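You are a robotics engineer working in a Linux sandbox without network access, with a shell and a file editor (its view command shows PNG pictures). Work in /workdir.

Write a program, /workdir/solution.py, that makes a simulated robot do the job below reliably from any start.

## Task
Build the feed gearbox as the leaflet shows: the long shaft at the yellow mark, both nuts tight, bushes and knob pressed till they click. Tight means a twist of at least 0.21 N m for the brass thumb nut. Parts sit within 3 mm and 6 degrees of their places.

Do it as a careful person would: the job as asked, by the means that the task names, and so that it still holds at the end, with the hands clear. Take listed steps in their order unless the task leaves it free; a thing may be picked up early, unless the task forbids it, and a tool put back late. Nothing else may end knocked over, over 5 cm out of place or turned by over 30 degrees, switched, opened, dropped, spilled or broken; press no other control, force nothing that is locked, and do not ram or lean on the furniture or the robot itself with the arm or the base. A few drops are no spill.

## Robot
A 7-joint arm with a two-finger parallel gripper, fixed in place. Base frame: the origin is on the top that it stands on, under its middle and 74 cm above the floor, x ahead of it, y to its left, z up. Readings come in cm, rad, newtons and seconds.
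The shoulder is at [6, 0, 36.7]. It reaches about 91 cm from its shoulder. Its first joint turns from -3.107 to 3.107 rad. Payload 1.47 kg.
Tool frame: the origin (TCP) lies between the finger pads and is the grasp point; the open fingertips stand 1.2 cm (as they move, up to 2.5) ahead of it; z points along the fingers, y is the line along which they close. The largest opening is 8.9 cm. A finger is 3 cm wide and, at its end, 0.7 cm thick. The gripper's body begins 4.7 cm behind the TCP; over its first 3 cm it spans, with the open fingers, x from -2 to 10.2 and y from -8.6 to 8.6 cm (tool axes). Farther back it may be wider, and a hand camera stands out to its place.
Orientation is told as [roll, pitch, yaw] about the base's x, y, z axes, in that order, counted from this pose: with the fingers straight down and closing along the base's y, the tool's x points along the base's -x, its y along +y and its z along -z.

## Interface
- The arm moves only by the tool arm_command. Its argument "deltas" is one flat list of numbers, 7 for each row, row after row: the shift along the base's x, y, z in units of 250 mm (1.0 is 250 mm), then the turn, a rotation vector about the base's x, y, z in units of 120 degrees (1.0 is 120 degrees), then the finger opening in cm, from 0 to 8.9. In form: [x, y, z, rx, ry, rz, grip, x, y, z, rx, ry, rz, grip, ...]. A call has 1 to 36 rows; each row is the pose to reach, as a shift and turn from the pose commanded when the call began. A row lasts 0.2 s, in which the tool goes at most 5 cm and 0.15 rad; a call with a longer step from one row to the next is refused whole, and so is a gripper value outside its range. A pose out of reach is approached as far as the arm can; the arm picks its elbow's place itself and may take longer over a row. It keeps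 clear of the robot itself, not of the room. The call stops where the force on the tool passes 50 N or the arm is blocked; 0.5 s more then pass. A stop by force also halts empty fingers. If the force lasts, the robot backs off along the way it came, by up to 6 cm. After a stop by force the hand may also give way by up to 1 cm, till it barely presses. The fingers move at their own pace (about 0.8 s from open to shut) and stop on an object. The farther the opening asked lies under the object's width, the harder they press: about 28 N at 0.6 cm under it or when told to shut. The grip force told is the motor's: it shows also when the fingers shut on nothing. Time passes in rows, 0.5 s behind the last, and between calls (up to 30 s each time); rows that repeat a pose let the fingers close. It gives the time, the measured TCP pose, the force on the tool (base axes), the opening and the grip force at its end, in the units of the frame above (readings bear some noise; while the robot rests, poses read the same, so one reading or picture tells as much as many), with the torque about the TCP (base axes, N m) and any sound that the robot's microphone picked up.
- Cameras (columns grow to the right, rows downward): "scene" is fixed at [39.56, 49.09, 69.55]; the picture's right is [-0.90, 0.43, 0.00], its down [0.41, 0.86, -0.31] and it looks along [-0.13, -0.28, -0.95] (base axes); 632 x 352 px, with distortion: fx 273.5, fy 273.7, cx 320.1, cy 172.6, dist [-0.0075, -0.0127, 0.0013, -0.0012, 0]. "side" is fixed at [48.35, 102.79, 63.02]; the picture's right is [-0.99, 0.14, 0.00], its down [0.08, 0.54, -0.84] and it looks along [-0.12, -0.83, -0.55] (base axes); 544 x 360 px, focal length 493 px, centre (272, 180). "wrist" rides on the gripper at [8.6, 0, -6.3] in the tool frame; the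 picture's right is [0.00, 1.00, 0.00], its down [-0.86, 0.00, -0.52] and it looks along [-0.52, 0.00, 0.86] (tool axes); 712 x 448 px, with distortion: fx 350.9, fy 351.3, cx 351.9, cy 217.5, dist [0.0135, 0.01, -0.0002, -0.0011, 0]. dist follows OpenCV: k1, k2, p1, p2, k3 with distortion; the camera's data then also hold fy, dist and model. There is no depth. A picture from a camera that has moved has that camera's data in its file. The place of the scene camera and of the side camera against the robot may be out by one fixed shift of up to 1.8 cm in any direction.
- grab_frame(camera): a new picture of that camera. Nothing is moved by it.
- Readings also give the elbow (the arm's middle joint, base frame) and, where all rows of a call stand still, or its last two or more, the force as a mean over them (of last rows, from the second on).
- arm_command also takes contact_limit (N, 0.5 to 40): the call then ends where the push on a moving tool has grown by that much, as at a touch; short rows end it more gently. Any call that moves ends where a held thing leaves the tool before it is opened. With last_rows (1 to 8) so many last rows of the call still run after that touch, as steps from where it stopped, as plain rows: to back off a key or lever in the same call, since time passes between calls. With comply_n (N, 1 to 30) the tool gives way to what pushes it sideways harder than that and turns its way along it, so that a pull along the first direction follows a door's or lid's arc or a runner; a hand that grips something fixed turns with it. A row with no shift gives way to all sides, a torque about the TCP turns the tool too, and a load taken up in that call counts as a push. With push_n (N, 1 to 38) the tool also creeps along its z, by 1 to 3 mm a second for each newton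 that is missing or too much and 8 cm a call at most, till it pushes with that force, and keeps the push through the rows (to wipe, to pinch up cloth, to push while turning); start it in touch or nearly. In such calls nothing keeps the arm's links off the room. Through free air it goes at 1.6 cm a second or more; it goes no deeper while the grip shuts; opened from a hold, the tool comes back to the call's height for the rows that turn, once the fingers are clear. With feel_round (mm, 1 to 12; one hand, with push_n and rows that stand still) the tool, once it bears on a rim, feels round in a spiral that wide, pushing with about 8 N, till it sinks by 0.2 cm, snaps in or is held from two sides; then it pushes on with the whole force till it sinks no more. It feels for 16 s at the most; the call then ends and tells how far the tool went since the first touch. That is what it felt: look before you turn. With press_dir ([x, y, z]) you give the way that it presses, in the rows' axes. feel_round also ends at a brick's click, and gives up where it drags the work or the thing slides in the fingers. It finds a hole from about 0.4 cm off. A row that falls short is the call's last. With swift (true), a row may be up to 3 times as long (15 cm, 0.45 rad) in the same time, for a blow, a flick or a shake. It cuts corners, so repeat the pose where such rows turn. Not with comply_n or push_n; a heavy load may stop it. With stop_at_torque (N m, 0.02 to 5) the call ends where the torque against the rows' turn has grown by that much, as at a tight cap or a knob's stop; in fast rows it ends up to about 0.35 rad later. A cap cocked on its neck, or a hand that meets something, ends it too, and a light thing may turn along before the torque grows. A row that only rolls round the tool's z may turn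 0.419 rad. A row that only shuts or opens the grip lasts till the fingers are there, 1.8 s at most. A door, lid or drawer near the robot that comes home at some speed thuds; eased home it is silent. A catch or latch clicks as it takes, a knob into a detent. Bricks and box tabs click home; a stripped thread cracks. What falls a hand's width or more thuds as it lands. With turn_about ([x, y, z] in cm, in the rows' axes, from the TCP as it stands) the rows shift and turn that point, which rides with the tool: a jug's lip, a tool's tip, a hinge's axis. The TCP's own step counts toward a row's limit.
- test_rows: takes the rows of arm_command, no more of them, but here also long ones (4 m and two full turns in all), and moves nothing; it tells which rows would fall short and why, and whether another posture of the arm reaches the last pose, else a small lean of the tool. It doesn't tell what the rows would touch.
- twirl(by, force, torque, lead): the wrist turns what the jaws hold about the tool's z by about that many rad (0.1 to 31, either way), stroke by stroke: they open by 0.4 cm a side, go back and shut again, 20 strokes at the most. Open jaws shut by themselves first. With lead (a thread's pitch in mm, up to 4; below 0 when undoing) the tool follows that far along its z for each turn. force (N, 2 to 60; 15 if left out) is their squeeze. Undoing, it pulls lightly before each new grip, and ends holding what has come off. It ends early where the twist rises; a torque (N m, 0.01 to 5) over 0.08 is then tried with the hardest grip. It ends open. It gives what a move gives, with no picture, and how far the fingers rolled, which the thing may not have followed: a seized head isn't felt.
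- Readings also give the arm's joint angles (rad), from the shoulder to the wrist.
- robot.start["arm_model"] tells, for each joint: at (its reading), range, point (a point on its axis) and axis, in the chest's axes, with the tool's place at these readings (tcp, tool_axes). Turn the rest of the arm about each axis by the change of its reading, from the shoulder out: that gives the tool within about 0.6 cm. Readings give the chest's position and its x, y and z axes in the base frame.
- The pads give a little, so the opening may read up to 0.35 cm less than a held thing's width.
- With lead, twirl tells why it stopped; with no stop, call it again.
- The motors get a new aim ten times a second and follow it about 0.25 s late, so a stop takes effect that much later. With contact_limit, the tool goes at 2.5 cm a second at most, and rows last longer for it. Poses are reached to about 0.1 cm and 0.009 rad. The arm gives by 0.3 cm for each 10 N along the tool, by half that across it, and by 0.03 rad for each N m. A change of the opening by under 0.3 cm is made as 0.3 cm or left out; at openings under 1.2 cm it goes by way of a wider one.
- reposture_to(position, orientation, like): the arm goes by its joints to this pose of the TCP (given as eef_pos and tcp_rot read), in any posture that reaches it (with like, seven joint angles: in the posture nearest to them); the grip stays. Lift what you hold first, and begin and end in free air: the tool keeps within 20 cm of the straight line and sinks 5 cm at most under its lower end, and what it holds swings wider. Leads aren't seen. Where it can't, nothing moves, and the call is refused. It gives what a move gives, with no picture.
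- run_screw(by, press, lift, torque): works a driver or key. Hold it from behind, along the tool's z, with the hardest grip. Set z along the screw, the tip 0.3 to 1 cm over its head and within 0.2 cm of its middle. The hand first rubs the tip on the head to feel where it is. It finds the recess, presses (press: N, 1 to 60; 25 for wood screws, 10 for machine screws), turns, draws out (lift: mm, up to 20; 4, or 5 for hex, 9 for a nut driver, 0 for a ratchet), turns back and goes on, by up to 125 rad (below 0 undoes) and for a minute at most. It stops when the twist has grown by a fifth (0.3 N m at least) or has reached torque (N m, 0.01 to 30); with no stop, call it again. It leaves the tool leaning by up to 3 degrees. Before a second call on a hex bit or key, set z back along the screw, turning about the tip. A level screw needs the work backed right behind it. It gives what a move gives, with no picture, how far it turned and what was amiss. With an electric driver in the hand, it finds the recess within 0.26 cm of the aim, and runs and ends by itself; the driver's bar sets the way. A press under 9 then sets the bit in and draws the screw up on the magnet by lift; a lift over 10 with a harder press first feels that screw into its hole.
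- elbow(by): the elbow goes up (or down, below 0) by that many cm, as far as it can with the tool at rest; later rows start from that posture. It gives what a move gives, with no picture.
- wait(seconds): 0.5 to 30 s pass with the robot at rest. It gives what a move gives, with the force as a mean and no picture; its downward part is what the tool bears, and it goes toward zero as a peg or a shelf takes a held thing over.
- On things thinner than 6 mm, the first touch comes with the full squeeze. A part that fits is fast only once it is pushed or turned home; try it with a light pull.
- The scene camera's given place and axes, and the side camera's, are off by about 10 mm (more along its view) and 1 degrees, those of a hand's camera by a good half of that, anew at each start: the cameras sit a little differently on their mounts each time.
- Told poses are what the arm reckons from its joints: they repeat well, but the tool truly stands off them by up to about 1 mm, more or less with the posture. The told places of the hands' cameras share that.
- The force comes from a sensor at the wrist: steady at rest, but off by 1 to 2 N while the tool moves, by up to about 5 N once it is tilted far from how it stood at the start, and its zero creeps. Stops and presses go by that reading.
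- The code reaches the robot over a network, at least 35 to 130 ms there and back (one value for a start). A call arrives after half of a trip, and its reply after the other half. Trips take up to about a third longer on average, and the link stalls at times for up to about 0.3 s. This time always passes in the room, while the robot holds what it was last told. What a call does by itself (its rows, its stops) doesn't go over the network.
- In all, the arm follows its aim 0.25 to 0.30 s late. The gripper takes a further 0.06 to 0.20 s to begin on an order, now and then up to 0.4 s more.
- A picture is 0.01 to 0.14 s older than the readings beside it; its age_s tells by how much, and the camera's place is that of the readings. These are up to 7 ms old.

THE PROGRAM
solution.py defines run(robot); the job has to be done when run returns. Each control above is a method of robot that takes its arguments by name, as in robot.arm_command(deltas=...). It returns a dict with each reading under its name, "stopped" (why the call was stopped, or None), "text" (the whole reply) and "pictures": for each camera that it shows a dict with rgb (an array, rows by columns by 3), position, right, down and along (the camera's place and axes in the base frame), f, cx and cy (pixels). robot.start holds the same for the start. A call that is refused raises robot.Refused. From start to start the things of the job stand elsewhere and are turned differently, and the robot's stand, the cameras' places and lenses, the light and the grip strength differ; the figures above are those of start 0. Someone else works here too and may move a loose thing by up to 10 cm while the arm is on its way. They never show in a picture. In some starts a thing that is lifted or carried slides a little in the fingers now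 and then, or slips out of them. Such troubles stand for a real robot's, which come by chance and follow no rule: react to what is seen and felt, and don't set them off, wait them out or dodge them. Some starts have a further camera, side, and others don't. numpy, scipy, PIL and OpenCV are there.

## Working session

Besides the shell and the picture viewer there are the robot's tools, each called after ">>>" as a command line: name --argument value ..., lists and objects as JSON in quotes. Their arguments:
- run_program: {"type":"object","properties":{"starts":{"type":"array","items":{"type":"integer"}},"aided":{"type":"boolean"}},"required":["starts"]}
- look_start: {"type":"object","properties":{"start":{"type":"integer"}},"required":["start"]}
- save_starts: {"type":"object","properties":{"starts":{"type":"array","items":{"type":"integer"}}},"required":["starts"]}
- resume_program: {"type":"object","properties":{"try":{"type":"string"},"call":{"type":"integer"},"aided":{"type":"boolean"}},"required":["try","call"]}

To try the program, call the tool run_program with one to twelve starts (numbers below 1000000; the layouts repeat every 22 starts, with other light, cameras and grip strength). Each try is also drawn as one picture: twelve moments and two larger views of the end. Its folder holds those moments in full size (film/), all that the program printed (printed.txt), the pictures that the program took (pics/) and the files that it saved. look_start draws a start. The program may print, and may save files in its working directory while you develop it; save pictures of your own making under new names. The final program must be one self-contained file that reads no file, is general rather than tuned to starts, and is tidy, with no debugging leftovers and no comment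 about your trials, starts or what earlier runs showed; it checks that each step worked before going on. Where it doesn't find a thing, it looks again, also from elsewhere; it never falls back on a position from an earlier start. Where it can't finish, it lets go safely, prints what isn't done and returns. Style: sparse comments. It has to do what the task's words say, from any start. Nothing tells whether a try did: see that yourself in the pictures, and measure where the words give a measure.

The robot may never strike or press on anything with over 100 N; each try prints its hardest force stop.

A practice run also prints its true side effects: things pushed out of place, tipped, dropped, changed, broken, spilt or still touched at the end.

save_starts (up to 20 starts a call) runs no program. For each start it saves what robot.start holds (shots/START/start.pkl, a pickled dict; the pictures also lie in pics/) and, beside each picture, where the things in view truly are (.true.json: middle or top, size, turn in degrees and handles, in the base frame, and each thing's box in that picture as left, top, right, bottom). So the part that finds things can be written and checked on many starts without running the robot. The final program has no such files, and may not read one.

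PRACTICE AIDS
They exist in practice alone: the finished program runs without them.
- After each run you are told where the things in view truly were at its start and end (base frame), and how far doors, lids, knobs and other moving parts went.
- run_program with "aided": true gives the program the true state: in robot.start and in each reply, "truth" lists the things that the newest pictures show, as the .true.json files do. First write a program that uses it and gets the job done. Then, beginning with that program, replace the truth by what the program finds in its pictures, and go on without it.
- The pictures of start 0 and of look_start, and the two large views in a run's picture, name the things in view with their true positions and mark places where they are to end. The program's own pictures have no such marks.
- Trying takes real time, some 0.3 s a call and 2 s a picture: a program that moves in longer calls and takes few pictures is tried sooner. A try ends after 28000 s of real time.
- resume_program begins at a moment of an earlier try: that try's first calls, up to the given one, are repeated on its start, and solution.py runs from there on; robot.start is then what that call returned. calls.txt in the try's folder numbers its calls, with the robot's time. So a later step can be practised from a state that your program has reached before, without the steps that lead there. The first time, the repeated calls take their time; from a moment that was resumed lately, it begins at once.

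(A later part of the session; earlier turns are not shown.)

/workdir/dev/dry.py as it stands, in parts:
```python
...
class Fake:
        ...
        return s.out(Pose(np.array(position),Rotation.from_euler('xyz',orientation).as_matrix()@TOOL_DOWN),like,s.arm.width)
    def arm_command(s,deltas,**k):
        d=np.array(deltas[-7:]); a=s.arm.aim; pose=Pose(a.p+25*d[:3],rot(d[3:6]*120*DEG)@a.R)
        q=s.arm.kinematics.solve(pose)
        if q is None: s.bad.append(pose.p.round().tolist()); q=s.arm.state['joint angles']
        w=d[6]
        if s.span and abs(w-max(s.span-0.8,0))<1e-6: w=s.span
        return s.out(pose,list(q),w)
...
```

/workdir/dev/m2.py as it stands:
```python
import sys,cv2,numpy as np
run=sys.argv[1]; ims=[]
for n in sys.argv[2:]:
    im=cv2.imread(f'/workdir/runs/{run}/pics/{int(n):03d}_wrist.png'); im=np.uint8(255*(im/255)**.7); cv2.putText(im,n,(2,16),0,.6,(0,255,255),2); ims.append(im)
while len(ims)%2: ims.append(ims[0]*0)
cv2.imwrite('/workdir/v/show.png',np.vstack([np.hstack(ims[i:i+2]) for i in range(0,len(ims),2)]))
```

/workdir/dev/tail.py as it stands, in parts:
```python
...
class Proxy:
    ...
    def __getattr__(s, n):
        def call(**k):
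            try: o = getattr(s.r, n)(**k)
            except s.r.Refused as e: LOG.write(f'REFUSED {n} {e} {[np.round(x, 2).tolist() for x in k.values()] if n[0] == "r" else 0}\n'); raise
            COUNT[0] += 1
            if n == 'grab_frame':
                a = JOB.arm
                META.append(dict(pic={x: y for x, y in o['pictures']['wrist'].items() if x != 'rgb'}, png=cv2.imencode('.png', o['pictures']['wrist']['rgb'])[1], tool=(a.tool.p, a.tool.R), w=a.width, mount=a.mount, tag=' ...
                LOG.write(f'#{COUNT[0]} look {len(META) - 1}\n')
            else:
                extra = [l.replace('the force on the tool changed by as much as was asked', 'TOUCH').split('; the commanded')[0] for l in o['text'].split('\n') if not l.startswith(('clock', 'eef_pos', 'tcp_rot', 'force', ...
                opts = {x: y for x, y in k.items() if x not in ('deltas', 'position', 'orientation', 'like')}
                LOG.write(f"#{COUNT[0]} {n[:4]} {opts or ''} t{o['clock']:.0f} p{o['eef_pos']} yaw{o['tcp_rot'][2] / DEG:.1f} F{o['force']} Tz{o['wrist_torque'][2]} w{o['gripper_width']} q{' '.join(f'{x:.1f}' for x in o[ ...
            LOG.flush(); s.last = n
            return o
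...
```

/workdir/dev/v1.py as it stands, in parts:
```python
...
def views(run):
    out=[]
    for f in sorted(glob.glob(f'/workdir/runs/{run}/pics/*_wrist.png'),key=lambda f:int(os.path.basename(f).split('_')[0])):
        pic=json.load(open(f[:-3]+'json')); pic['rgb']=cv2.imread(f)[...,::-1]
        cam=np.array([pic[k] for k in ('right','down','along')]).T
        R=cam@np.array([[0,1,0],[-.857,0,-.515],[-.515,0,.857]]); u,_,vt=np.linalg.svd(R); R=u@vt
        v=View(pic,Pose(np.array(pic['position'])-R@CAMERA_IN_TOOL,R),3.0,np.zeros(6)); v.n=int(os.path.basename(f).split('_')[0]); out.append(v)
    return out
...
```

View /workdir/v/show.png

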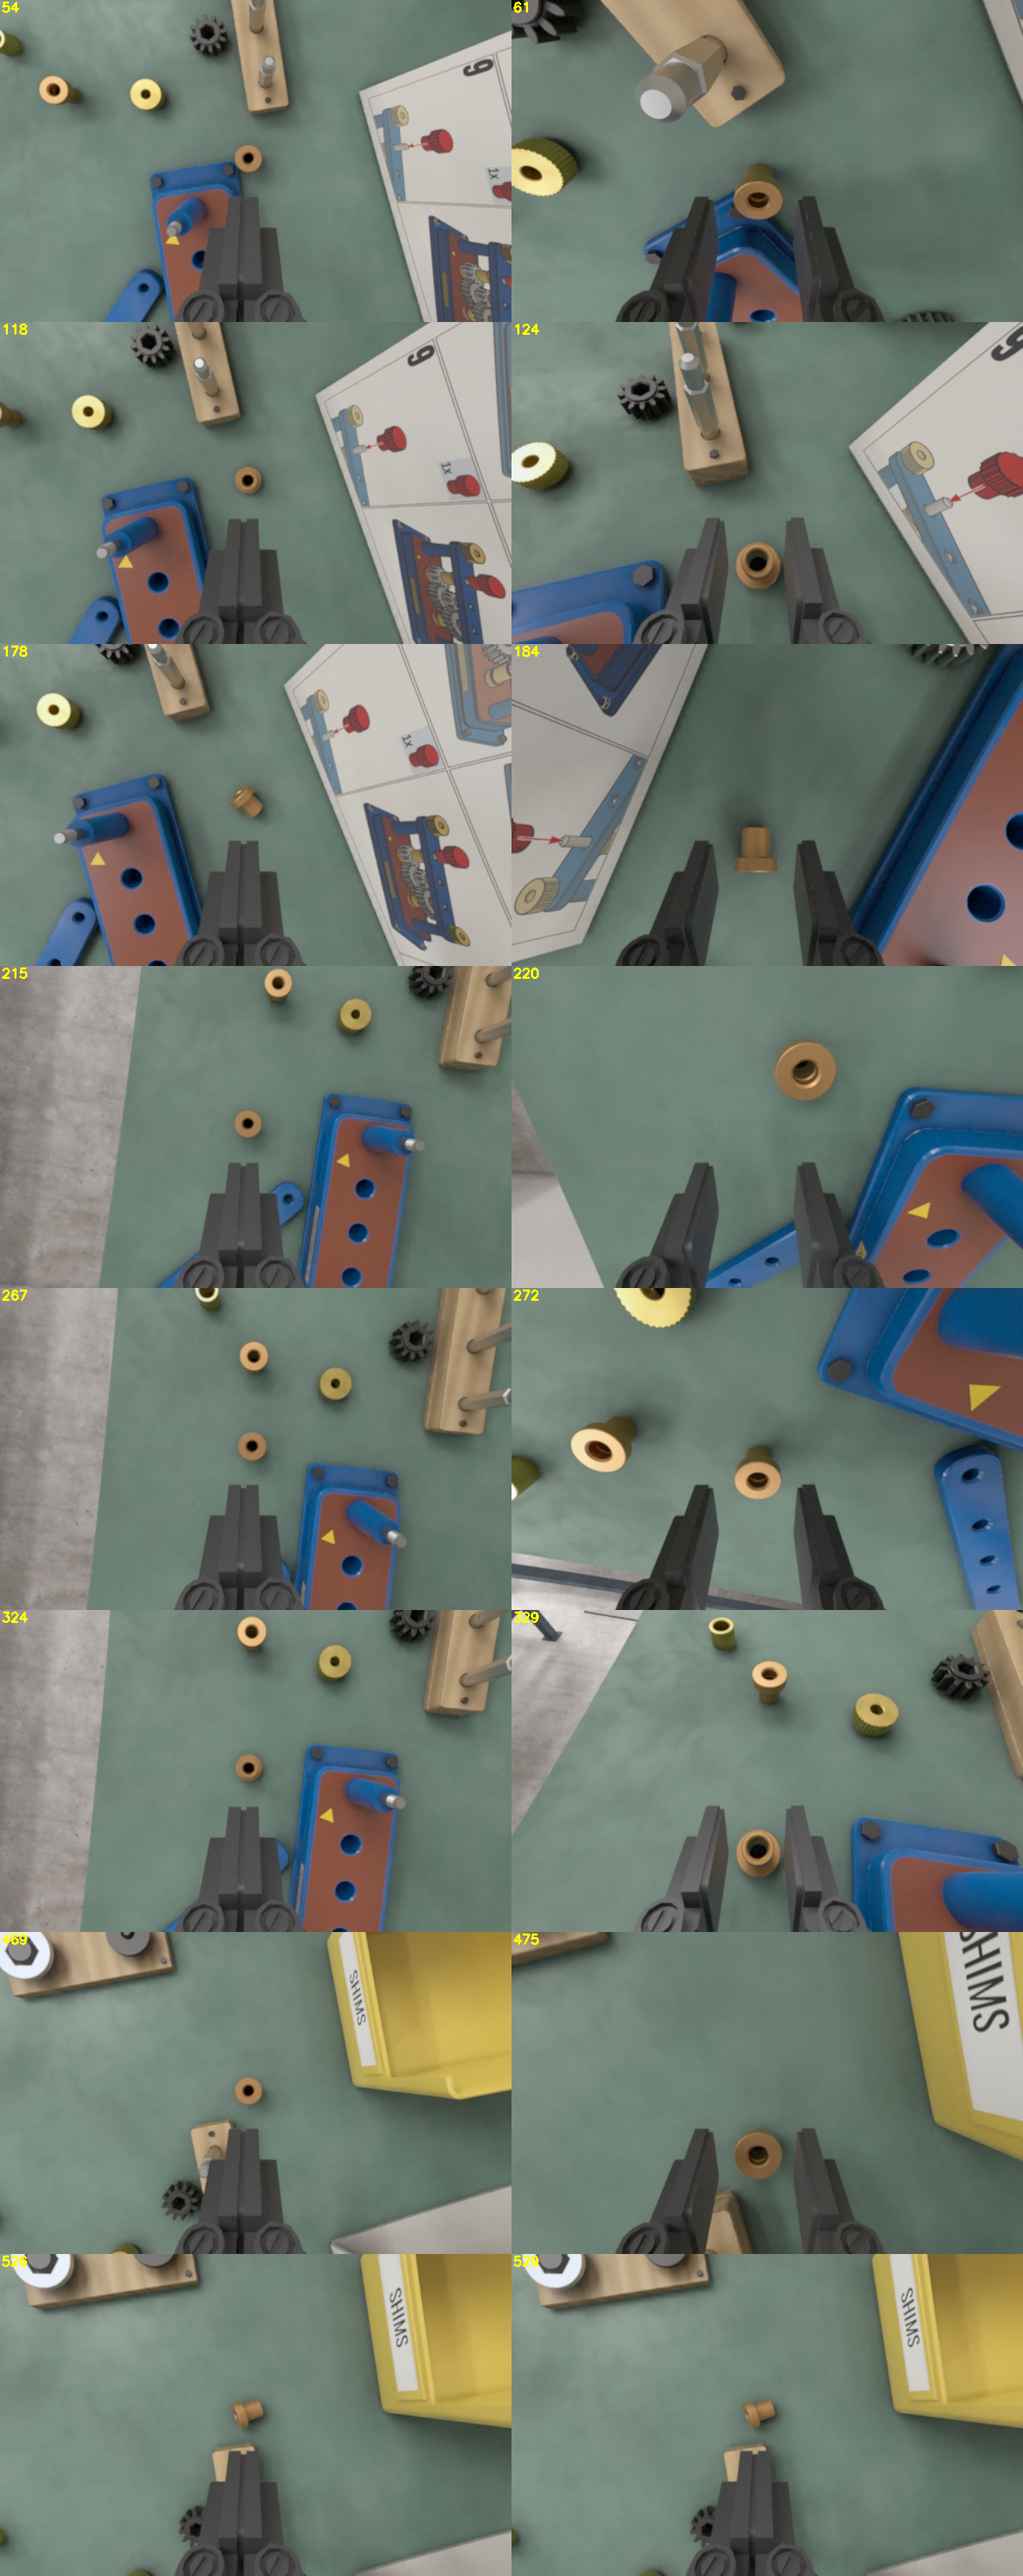

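View /workdir/runs/033_start111/film.png

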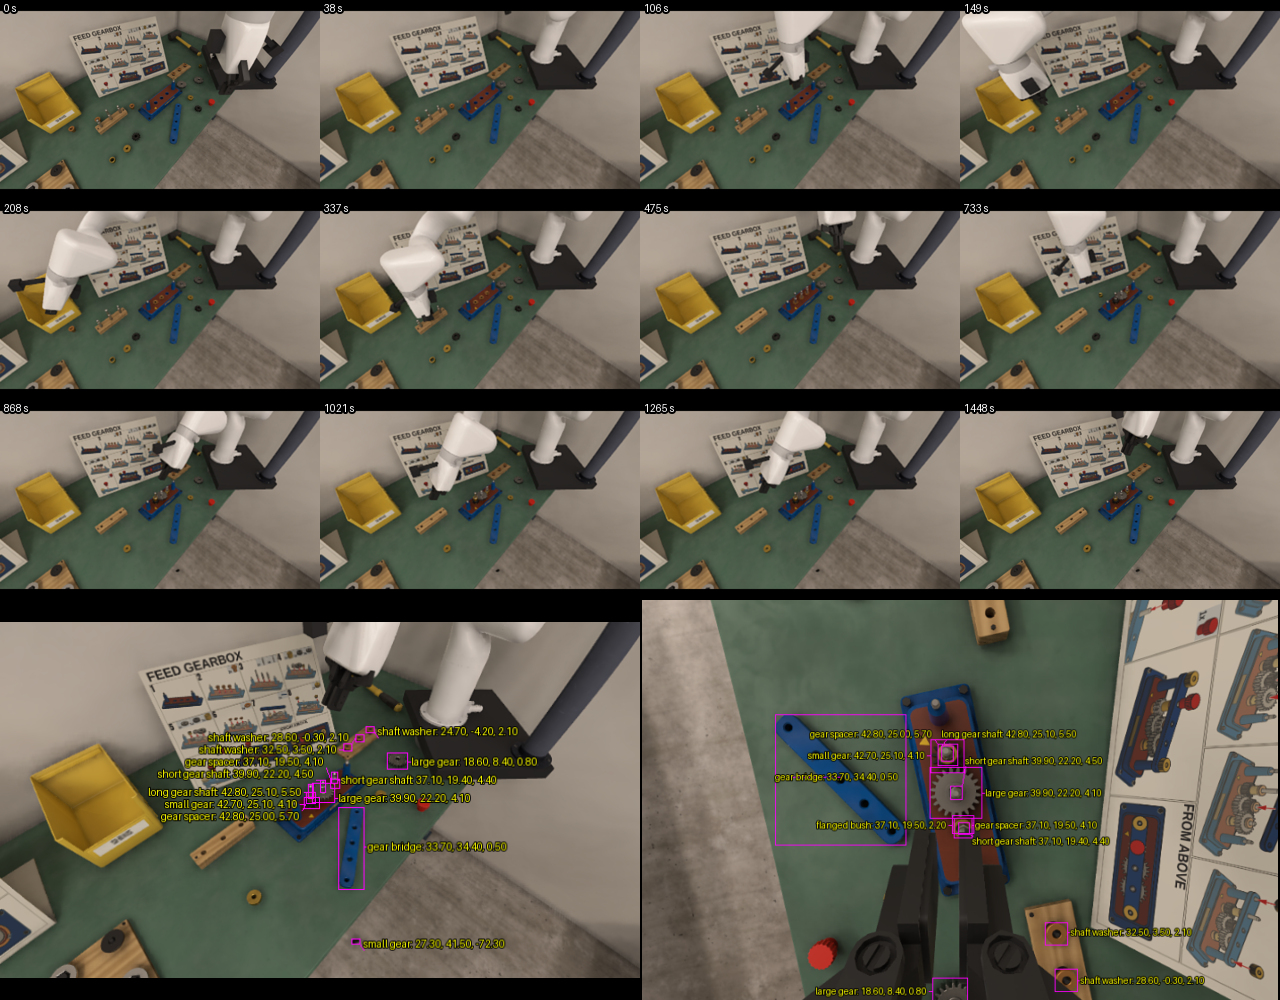

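```bash
cd /workdir; cat runs/033_start111/printed.txt; ls runs/033_start111/pics | grep png | tr '\n' ' ' | sed 's/_wrist.png//g'; echo; sed -n 270,420p runs/033_start111/calls.txt | tr '\n' ';' | sed 's/arm_command/ac/g; s/reposture_to/REP/g; s/grab_frame/PIC/g'; sed -n 1,110p src/c_parts.py
```

```text
Trying the small gear again, as the small gear is not where it was.
Trying the small gear again, as the arm was stopped on its way.
Stopped, as the small gear could not be fitted. Not fitted: 1 x small gear, 1 x large gear, 3 x washer, 1 x bridge, 2 x thumb nut, 1 x knob
000_scene.png 000_side.png 000 006 010 013 017 021 025 029 032 036 040 043 047 051 055 062 072 097 104 115 136 142 159 162 166 169 173 178 187 207 212 221 230 233 238 247 255 258 263 272 279 283 288 295 299 302 305 309 312 315 318 322 325 328 331 334 340 349 360 363 369 377 388 391 396 404 412 415 421 438 441 445 448 451 456 464 472 475 480 493 497 500 503 507 510 513 516 519 522 525 528 532 535 538 541 544 547 550 553 556 560 563 567 571 574 577 580 584 587 590 594 597 600 603 606 609 612 615 618 622 625 628 632 635 638 641 644 647 650 653 657 662 665 668 671 675 678 681 684 687 690 693 696 699 703 706 709 712 715 718 721 725 729 732 735 738 742 745 748 751 754 757 760 763 766 769 772 775 779 782 785 788 791 794 797 801 804 807 810 813 818 821 824 827 830 833 836 839 842 845 848 851 854 857 860 863 866 870 873 876 883 
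270 489.3 s REP;271 490.3 s ac;272 490.4 s PIC;273 493.1 s REP;274 494.1 s ac;275 494.1 s PIC;276 496.1 s REP;277 497.1 s ac;278 497.1 s PIC;279 506.2 s REP;280 507.2 s ac;281 507.2 s PIC;282 510.2 s REP;283 511.2 s ac;284 511.3 s PIC;285 513.6 s REP;286 514.6 s ac;287 514.6 s PIC;288 517.0 s REP;289 518.0 s ac;290 518.0 s PIC;291 530.2 s REP;292 531.2 s ac;293 531.2 s PIC;294 533.3 s REP;295 535.1 s ac;296 539.9 s ac;297 540.9 s ac;298 541.0 s PIC;299 542.1 s ac;300 544.0 s ac;301 546.2 s ac;302 548.0 s ac;303 549.8 s ac;304 551.3 s REP;305 552.3 s ac;306 553.3 s ac;307 553.4 s PIC;308 554.9 s ac;309 555.9 s ac;310 562.7 s ac;311 563.7 s ac;312 566.3 s ac;313 567.9 s ac;314 569.1 s ac;315 570.5 s ac;316 571.5 s ac;317 571.5 s PIC;318 575.5 s REP;319 576.5 s ac;320 576.6 s PIC;321 588.9 s REP;322 590.5 s ac;323 595.3 s ac;324 596.3 s ac;325 596.4 s PIC;326 597.5 s ac;327 599.5 s ac;328 601.8 s ac;329 603.6 s ac;330 605.4 s ac;331 609.4 s REP;332 610.4 s ac;333 610.5 s PIC;334 612.9 s ac;335 614.1 s ac;336 618.7 s ac;337 619.9 s ac;338 622.4 s ac;339 623.8 s ac;340 625.0 s ac;341 626.5 s ac;342 627.5 s ac;343 627.5 s PIC;344 630.2 s REP;345 632.0 s ac;346 632.0 s PIC;347 637.3 s REP;348 639.1 s ac;349 644.0 s ac;350 645.0 s ac;351 645.0 s PIC;352 646.1 s ac;353 648.1 s ac;354 650.6 s ac;355 652.4 s ac;356 654.2 s ac;357 657.4 s REP;358 658.4 s ac;359 658.4 s PIC;360 660.8 s ac;361 667.1 s ac;362 668.5 s ac;363 669.7 s ac;364 671.1 s ac;365 672.1 s ac;366 672.1 s PIC;367 674.6 s REP;368 675.6 s ac;369 675.7 s PIC;370 688.4 s REP;371 689.8 s ac;372 695.6 s ac;373 696.6 s ac;374 696.7 s PIC;375 697.7 s ac;376 699.7 s ac;377 701.3 s ac;378 703.1 s ac;379 705.1 s ac;380 706.6 s REP;381 708.9 s REP;382 714.3 s ac;383 716.4 s ac;384 718.0 s ac;385 719.2 s ac;386 721.0 s ac;387 722.6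 s ac;388 725.5 s REP;389 726.6 s REP;390 727.6 s ac;391 727.7 s PIC;392 730.0 s REP;393 731.0 s ac;394 731.1 s PIC;395 733.4 s REP;396 734.4 s ac;397 734.5 s PIC;398 736.8 s REP;399 737.8 s ac;400 737.8 s PIC;401 745.6 s REP;402 746.6 s ac;403 746.7 s PIC;404 749.3 s REP;405 750.9 s ac;406 755.7 s ac;407 756.7 s ac;408 756.8 s PIC;409 757.8 s ac;410 760.0 s ac;411 762.2 s ac;412 764.0 s ac;413 765.8 s ac;414 767.8 s REP;415 769.6 s ac;416 769.7 s PIC;417 771.2 s ac;418 778.2 s ac;419 779.8 s ac;420 781.0 s ac;@dataclass(eq=False)
class Kind:
    """A part as rings (radius, from, to) stacked on its axis, or as a bar (half length, half width, height)."""
    name: str
    colour: int
    rings: tuple = ()
    bore: float = 0.0
    teeth: int = 0
    bar: tuple = ()
    holes: tuple = ()
    pegs: tuple = ()

    @property
    def height(self):
        return self.bar[2] if self.bar else max(ring[2] for ring in self.rings)

    @property
    def widest(self):
        return max(self.rings)

    @property
    def middle(self):
        return UP * self.height / 2

    @property
    def radius(self):
        """Of the sphere round the part."""
        return math.hypot(self.bar[0] if self.bar else self.widest[0], self.height / 2)

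    @property
    def reversible(self):
        return bool(self.bar or self.teeth) or len(self.rings) == 1

    def solids(self, pose):
        if self.bar:
            return [solid(pose, *self.bar[:2], 0, 0, self.height)] + [
                solid(pose @ upright(x, 0), 0, 0, radius, 0, top) for x in self.pegs for radius, top in PEG]
        return [solid(pose, 0, 0, radius, low, high) for radius, low, high in self.rings]

    @cached_property
    def hull(self):
        return np.vstack([corners(shape, 0) for shape in self.solids(ORIGIN)])

    @cached_property
    def body(self):
        """Points well inside the part."""
        points = np.random.default_rng(0).uniform(self.hull.min(0), self.hull.max(0), (1500, 3))
        return points[self.depth(points) > 0.12]

    def depth(self, points):
        inside = -np.min([distance(points, shape) for shape in self.solids(ORIGIN)], 0)
        return np.minimum(inside, norm(points[..., :2]) - self.bore) if self.bore else inside

    def bottom(self, pose):
        return pose(self.hull)[:, 2].min()

    def laid(self, pose, axis):
        """The pose turned about the part's middle till its axis is this one."""
        R = turned_to(pose.R, axis)
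        return Pose(pose(self.middle) - R @ self.middle, R)

    @cached_property
    def outline(self):
        """Edge points and their tangents."""
        loops = []
        if self.bar:
            x, y, z = self.bar
            corner = 1.2 if self.colour == BLUE else 0.1
            a = np.linspace(0, PI / 2, 5)
            loops.append(np.vstack([(np.c_[np.cos(a), np.sin(a), 0 * a] * corner) @ yawed(i * PI / 2).T
                                    + [u * (x - corner), v * (y - corner), z]
                                    for i, (u, v) in enumerate([(1, 1), (-1, 1), (-1, -1), (1, -1)])]))
            loops += [circle(16) * radius + [at, 0, z] for at, radius in self.holes]
        elif self.teeth:
            tip, _, top = self.widest
            flank = np.array([(tip - 0.55, 0.14, top), (tip - 0.3, 0.16, top), (tip, 0.06, top)])
            tooth = np.vstack([flank * [1, -1, 1], flank[::-1]])
            loops.append(np.vstack([tooth @ yawed(2 * PI * i / self.teeth).T for i in range(self.teeth)]))
            loops.append(circle(24) * 1.1 + [0, 0, self.height])
            loops += [circle(6) @ yawed(PI / 6).T * self.bore / math.cos(PI / 6) + [0, 0, self.height - 0.1]]
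        else:
            loops += [circle(40) * radius + [0, 0, z] for radius, low, high in self.rings for z in (low, high)]
            loops += [circle(24) * self.bore + [0, 0, z] for z in (0, self.height) if self.bore]
        points, tangents = [], []
        for loop in loops:
            for a, b in zip(loop, np.roll(loop, -1, 0)):
                count = max(1, round(norm(b - a) / (0.35 if self.bar else 0.18)))
                points += [a + (b - a) * (i + 0.5) / count for i in range(count)]
                tangents += [(b - a) / norm(b - a)] * count
        return np.array(points), np.array(tangents)

    def edges(self, pose, view):
        """The edge points that the view shows, and their tangents, in the part's axes."""
        (points, tangents), eye = self.outline, pose.local(view.camera.p)
        if self.bar or self.teeth:
            points = points if eye[2] > 0 else points * [1, 1, -1] + 2 * self.middle
        else:
            for radius, low, high in self.rings:
                spread = math.acos(min(1, radius / max(norm(eye[:2]), 1e-6)))
                for a in math.atan2(eye[1], eye[0]) + np.array([-spread, spread]) if spread > 0.8 else []:
                    side = [(radius * math.cos(a), radius * math.sin(a), z) for z in np.arange(low + 0.1, high, 0.18)]
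                    points, tangents = np.vstack([points, side]), np.vstack([tangents, [UP] * len(side)])
            rays = (eye - points) / norm(eye - points)[:, None]
            path = points[:, None] + rays[:, None] * np.arange(0.1, 4, 0.1)[:, None]
            far, z = norm(path[..., :2]), path[..., 2]
            hidden = np.any([(far < radius - 0.02) & (z > low + 0.01) & (z < high - 0.01)
                             for radius, low, high in self.rings], axis=(0, 2))
            points, tangents = points[~hidden], tangents[~hidden]
        seen = view.sees(pose(points))
        return points[seen], tangents[seen]
```

```bash
cd /workdir; sed -n 420,450p runs/033_start111/calls.txt | tr '\n' ';' | sed 's/arm_command/ac/g; s/reposture_to/REP/g; s/grab_frame/PIC/g'; python3 dev/m2.py 033_start111 475 480 493 497; sed -n 110,150p src/c_parts.py
```

```text
420 781.0 s ac;421 782.4 s ac;422 783.4 s ac;423 783.4 s PIC;424 785.2 s REP;425 786.2 s ac;426 786.2 s PIC;427 788.3 s REP;428 789.7 s ac;429 794.6 s ac;430 795.6 s ac;431 795.7 s PIC;432 796.7 s ac;433 798.7 s ac;434 800.9 s ac;435 802.7 s ac;436 804.5 s ac;437 806.2 s REP;438 808.0 s ac;439 809.2 s ac;440 810.2 s ac;441 811.8 s ac;442 815.9 s REP;443 816.9 s ac;444 816.9 s PIC;445 818.9 s REP;446 819.9 s ac;447 819.9 s PIC;448 822.7 s REP;449 823.7 s ac;450 823.7 s PIC;        return points[seen], tangents[seen]


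BUSH = Kind('bush', COPPER, ((0.76, 0, 1.67), (1.19, 1.67, 2.27)), 0.51)
WASHER = Kind('washer', COPPER, ((1.2, 0.04, 0.4),), 0.52)
SPACER = Kind('spacer', BRASS, ((1.0, 0.03, 1.58),), 0.68)
NUT = Kind('thumb nut', BRASS, ((0.8, 0, 0.48), (1.38, 0.48, 1.48)), 0.44)
KNOB = Kind('knob', RED, ((1.04, 0, 1.45), (1.48, 1.45, 2.58)))
SMALL_GEAR = Kind('small gear', DARK, ((1.72, 0.2, 1.4), (1.1, 0, 1.6)), 0.58, 12)
LARGE_GEAR = Kind('large gear', GREY, ((2.7, 0.2, 1.4), (1.1, 0, 1.6)), 0.58, 20)
SHORT_SHAFT = Kind('short shaft', GREY, ((0.48, 0.08, 2.28), (0.59, 2.28, 5.32), (0.39, 5.32, 6.55), (0.24, 6.55, 6.9)))
LONG_SHAFT = Kind('long shaft', GREY, ((0.48, 0.08, 2.28), (0.59, 2.28, 5.32), (0.39, 5.32, 8.65), (0.24, 8.65, 9.0)))
BRIDGE = Kind('bridge', BLUE, bar=(9.97, 1.48, 0.97), holes=(*product((A, B, C), [0.48]), *product(STUDS, [0.44])))
RACK = Kind('shaft rack', WOOD, bar=(7.14, 1.8, 2.2))
STRIP = Kind('washer strip', WOOD, bar=(8.3, 2.8, 0.9), pegs=(-5.5, 0, 5.5))
PEG = ((0.85, 1.9), (0.38, 2.5))
SHAFTS = (SHORT_SHAFT, LONG_SHAFT)
SHAFT_LEANS = np.array([0, 10, 20, 30, 42, 55, 68, 79, 90, 101, 113]) * DEG
SOCKETS = {RACK: ((0, 0.6, LONG_SHAFT), (-4.8, 0.6, SHORT_SHAFT), (4.8, 0.6, SHORT_SHAFT)),
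           STRIP: tuple((x, 1.9, WASHER) for x in STRIP.pegs)}


def edge_score(kind, poses, views):
    """How well the pictures' edges bear the part out at each of some nearby poses, from 0 to 1."""
    middle = poses[len(poses) // 2]
    places, turns = np.array([pose.p for pose in poses]), np.array([pose.R.T for pose in poses])
    total, count = np.zeros(len(poses)), 0
    for view in views:
        points, tangents = kind.edges(middle, view)
        if len(points):
            pixels = view.project(points @ turns + places[:, None])
            along = view.project((points + 0.02 * tangents) @ turns + places[:, None]) - pixels
            along /= np.maximum(norm(along), 1e-9)[..., None]
            du, dv = (view.sample(slope, pixels) for slope in view.slopes)
            across = norm(du * along[..., 1:] - dv * along[..., :1]) - norm(du * along[..., :1] + dv * along[..., 1:])
            total += (np.maximum(across, 0) / (abs(across) + 0.35)).sum(1)
            count += len(points)
    return total / max(count, len(kind.outline[0]) / 4)


def fit(kind, pose, views, moves):
```

View /workdir/v/show.png

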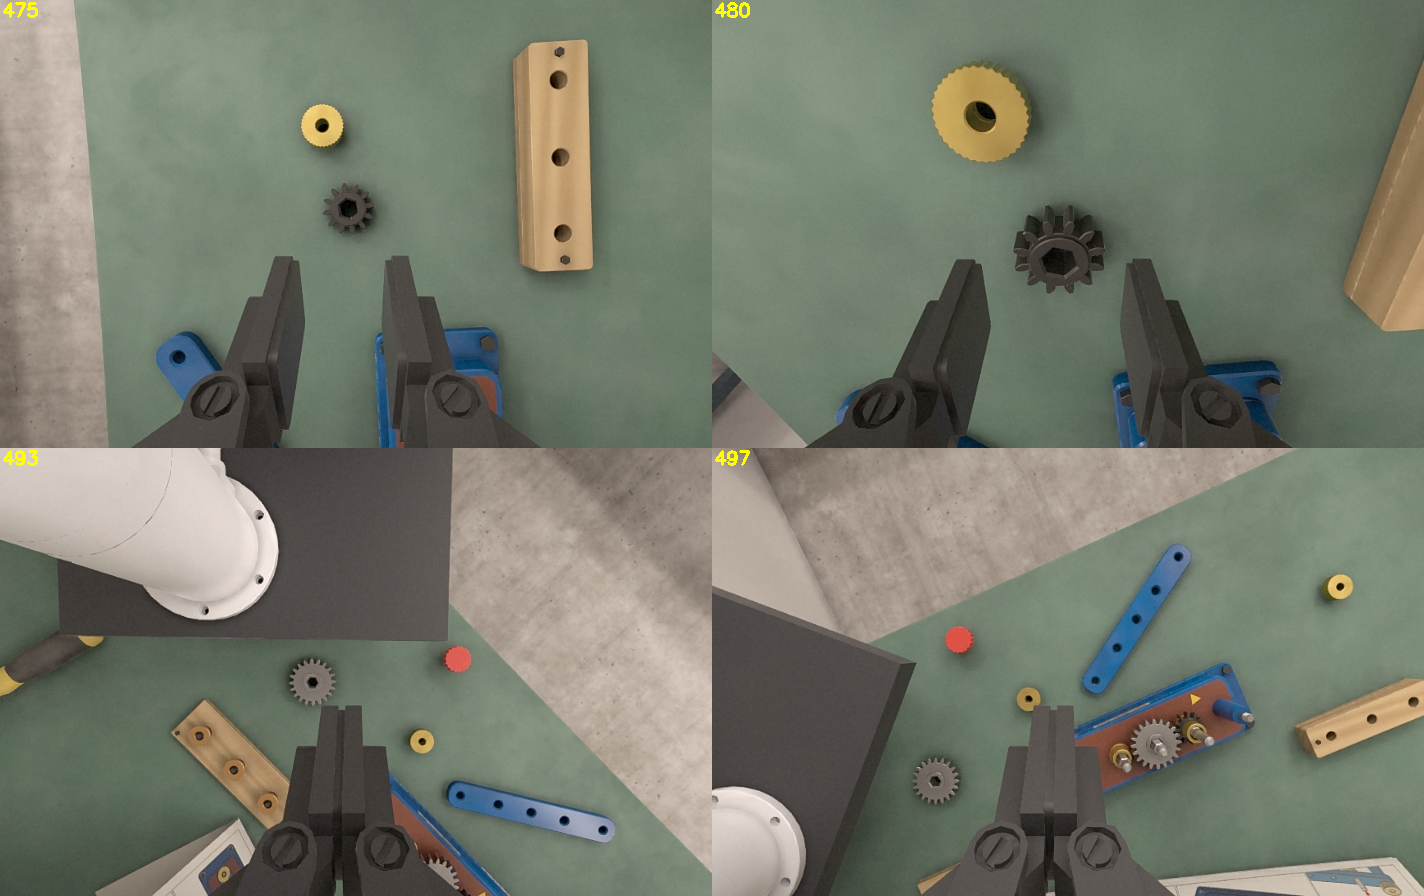

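```bash
cd /workdir; cat dev/ed.py dev/build.sh dev/final.sh; ls dev; cat dev/r5.py | head -40; ls runs/026_start72 | head -20; nproc
```

```text
def sub(f,a,b,n=1):
    s=open(f).read(); assert s.count(a)==n,(f,a,s.count(a)); open(f,'w').write(s.replace(a,b))
def between(f,a,b,new):
    s=open(f).read(); i=s.index(a); j=s.index(b,i) if b else len(s); open(f,'w').write(s[:i]+new+s[j:])
a,b,c,d,e,f,g=['/workdir/src/'+n+'.py' for n in 'a_base b_view c_parts d_bench e_arm f_hand g_job'.split()]
#!/bin/bash
# build.sh LAST DROPS [RUN FIRST]
cd /workdir; cat src/*.py > solution.py; echo "LAST=$1; DROPS=$2; RESUME='$3'; FIRST=${4:-0}; OVER=${OVER:-0}" >> solution.py; cat dev/tail.py $HOOK >> solution.py
python -c "import ast;ast.parse(open('solution.py').read())"; [ -n "$3" ] && grep "==== step $4 " runs/$3/log.txt; true
#!/bin/bash
cd /workdir; cat src/*.py | grep -vE "^\s*(note|tag)\(" > solution.py
python - <<'PY'
import ast,builtins,re
s=open('/workdir/solution.py').read(); t=ast.parse(s)
print(len(s.splitlines()),'lines; longest',max(map(len,s.splitlines())))
loads={n.id for n in ast.walk(t) if isinstance(n,ast.Name) and isinstance(n.ctx,ast.Load)}
attrs={n.attr for n in ast.walk(t) if isinstance(n,ast.Attribute) and isinstance(n.ctx,ast.Load)}
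for n in ast.walk(t):
    if isinstance(n,(ast.Import,ast.ImportFrom)):
        for a in n.names:
            if (a.asname or a.name) not in loads: print('unused import',a.name)
    if isinstance(n,(ast.FunctionDef,ast.ClassDef)) and n.name not in loads|attrs and not n.name.startswith('__'): print('unused def',n.name)
    if isinstance(n,ast.Attribute) and isinstance(n.ctx,ast.Store) and n.attr not in attrs: print('unused attr',n.attr)
    if isinstance(n,ast.FunctionDef):
        l={m.id for m in ast.walk(n) if isinstance(m,ast.Name) and isinstance(m.ctx,ast.Load)}
        st={m.id for m in ast.walk(n) if isinstance(m,ast.Name) and isinstance(m.ctx,ast.Store)}|{a.arg for a in n.args.args}
        for x in st-l-{'_','self'}: print('unused local',n.name,x)
top={m.id for n in t.body if isinstance(n,ast.Assign) for m in ast.walk(n) if isinstance(m,ast.Name) and isinstance(m.ctx,ast.Store)}
print('unused globals',top-loads)
defined={n.id for n in ast.walk(t) if isinstance(n,ast.Name) and isinstance(n.ctx,ast.Store)}|{n.name for n in ast.walk(t) if isinstance(n,(ast.FunctionDef,ast.ClassDef,ast.ExceptHandler))}|{a.arg for a in ast.walk(t) if isinstance(a,ast.arg)}|{(a.asname or a.name) for a in ast.walk(t) if isinstance(a,ast.alias)}|set(dir(builtins))
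print('undefined',loads-defined)
PY
b1.py
b2.py
base0.py
bench1.pkl
bench13.pkl
bench14.pkl
bench15.pkl
bench16.pkl
bench18.pkl
bench19.pkl
bench2.pkl
bench4.pkl
bench6.pkl
bench7.pkl
bench8.pkl
build.sh
c1.py
c10.py
c11.py
c12.py
c13.py
c2.py
c3.py
c4.py
c5.py
c6.py
c7.py
c8.py
c9.py
cal.pkl
cand.pkl
cases.pkl
cases.py
dbg.py
dry.py
dry1.pkl
dry13.pkl
dry14.pkl
dry15.pkl
dry16.pkl
dry18.pkl
dry19.pkl
dry2.pkl
dry2.py
dry4.pkl
dry6.pkl
dry7.pkl
dry8.pkl
ed.py
final.sh
found.pkl
geo0.py
h1.pkl
h1.py
h2.py
h3.py
h4.py
h5.py
h6.py
hook1.py
hook2.py
idc.py
ide.py
idt.py
idv.py
isat.py
lg.sh
lib.py
m2.py
mem.py
mont.py
n1.py
n2.py
n3.py
n4.py
n5.py
n6.py
p1.py
p2.py
p3.py
p4.py
p5.py
p6.py
prof.py
r1.py
r2.py
r3.py
r4.py
r5.py
rel.py
s1.py
s2.py
shots.py
show.py
st.sh
stock.py
straysa.pkl
straysb.pkl
sum.sh
t1.py
t2.py
t3.py
t4.py
t5.py
t6.py
t7.py
tail.py
v1.py
x0.npy
x1.npy
exec(open('/workdir/dev/lib.py').read())
Hand.trail=[]; Job.bore_error=np.zeros(3); Hand.aside=0
old={}; exec(''.join(open(f).read() for f in sorted(glob.glob('/workdir/old/src8/*.py'))),old)
class Old(Hand):
    route=old['Hand'].route; clear_between=old['Hand'].clear_between
rng=np.random.default_rng(int(sys.argv[1])); T0=time.time()
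for run in sys.argv[2:]:
    J=state(run,9); hand,arm,bench=J.hand,J.arm,J.bench; hand.trail=[]
    def jump(pose,q): arm.aim=pose; arm.state['joint angles']=q.tolist()
    arm.jump=jump; arm.look=lambda:None
    class Rb: Refused=KeyError
    arm.robot=Rb
    part=[p for p in bench.parts if p.kind is SPACER and not p.fitted][0]; step=STEPS[9]
    home=(arm.aim,np.array(arm.state['joint angles'])); C=Counter(); worst=0
    room=bench.room_at(bench.cells+UP); far=norm(bench.cells[...,:2]-SHOULDER[:2])
    free=np.min([distance(bench.cells+UP,s) for s in bench.solids(part)],0)
    ok=bench.mat&(free>1.5)&(room>1.2)&(far<78)&((room<9)|(far<28))&(norm(bench.cells-bench.housing.p)<42)
    for spot in rng.permutation(bench.cells[ok])[:14]:
        part.pose=upright(*spot[:2]); hand.held=None; hand.missed=[]; jump(*home); arm.state['gripper_width']=2.7
        try: hand.look_at(part.pose(0,0,1.6),23)
        except Trouble: C['nolook']+=1; continue
        g=J.plan(step,part)[1]
        if not g: C['nograsp']+=1; continue
        o=Old.route(hand.__class__ and (lambda h:(setattr(h,'__class__',Old),h)[1])(copy(hand)),g.hover) is not None
        if not hand.try_travel(g.hover): C['noin']+=1; continue
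        C['oldnoin']+=not o
        hand.held=part; hand.span=2.0; hand.hold=held_as(part,g.grip,g.tool); arm.state['gripper_width']=1.95
        goal=bench.housing(0,0,16); goal=Pose(goal,tool_axes(azimuth(goal)+PI))
        h=copy(hand); h.__class__=Old
        C['oldnoout']+=h.route(goal) is None
        t0=time.time(); r=hand.route(goal); worst=max(worst,time.time()-t0); C['noout' if r is None else 'ok']+=1
        if r is None: print('  dead end',spot.round(0))
    print(run,dict(C),round(worst,1),round(time.time()-T0),flush=True)
calls.txt
film
film.png
log.txt
meta.pkl
pics
printed.txt
solution.py
state0.pkl
state1.pkl
state10.pkl
state11.pkl
state12.pkl
state13.pkl
state14.pkl
state15.pkl
state16.pkl
state17.pkl
state18.pkl
state19.pkl
2
```

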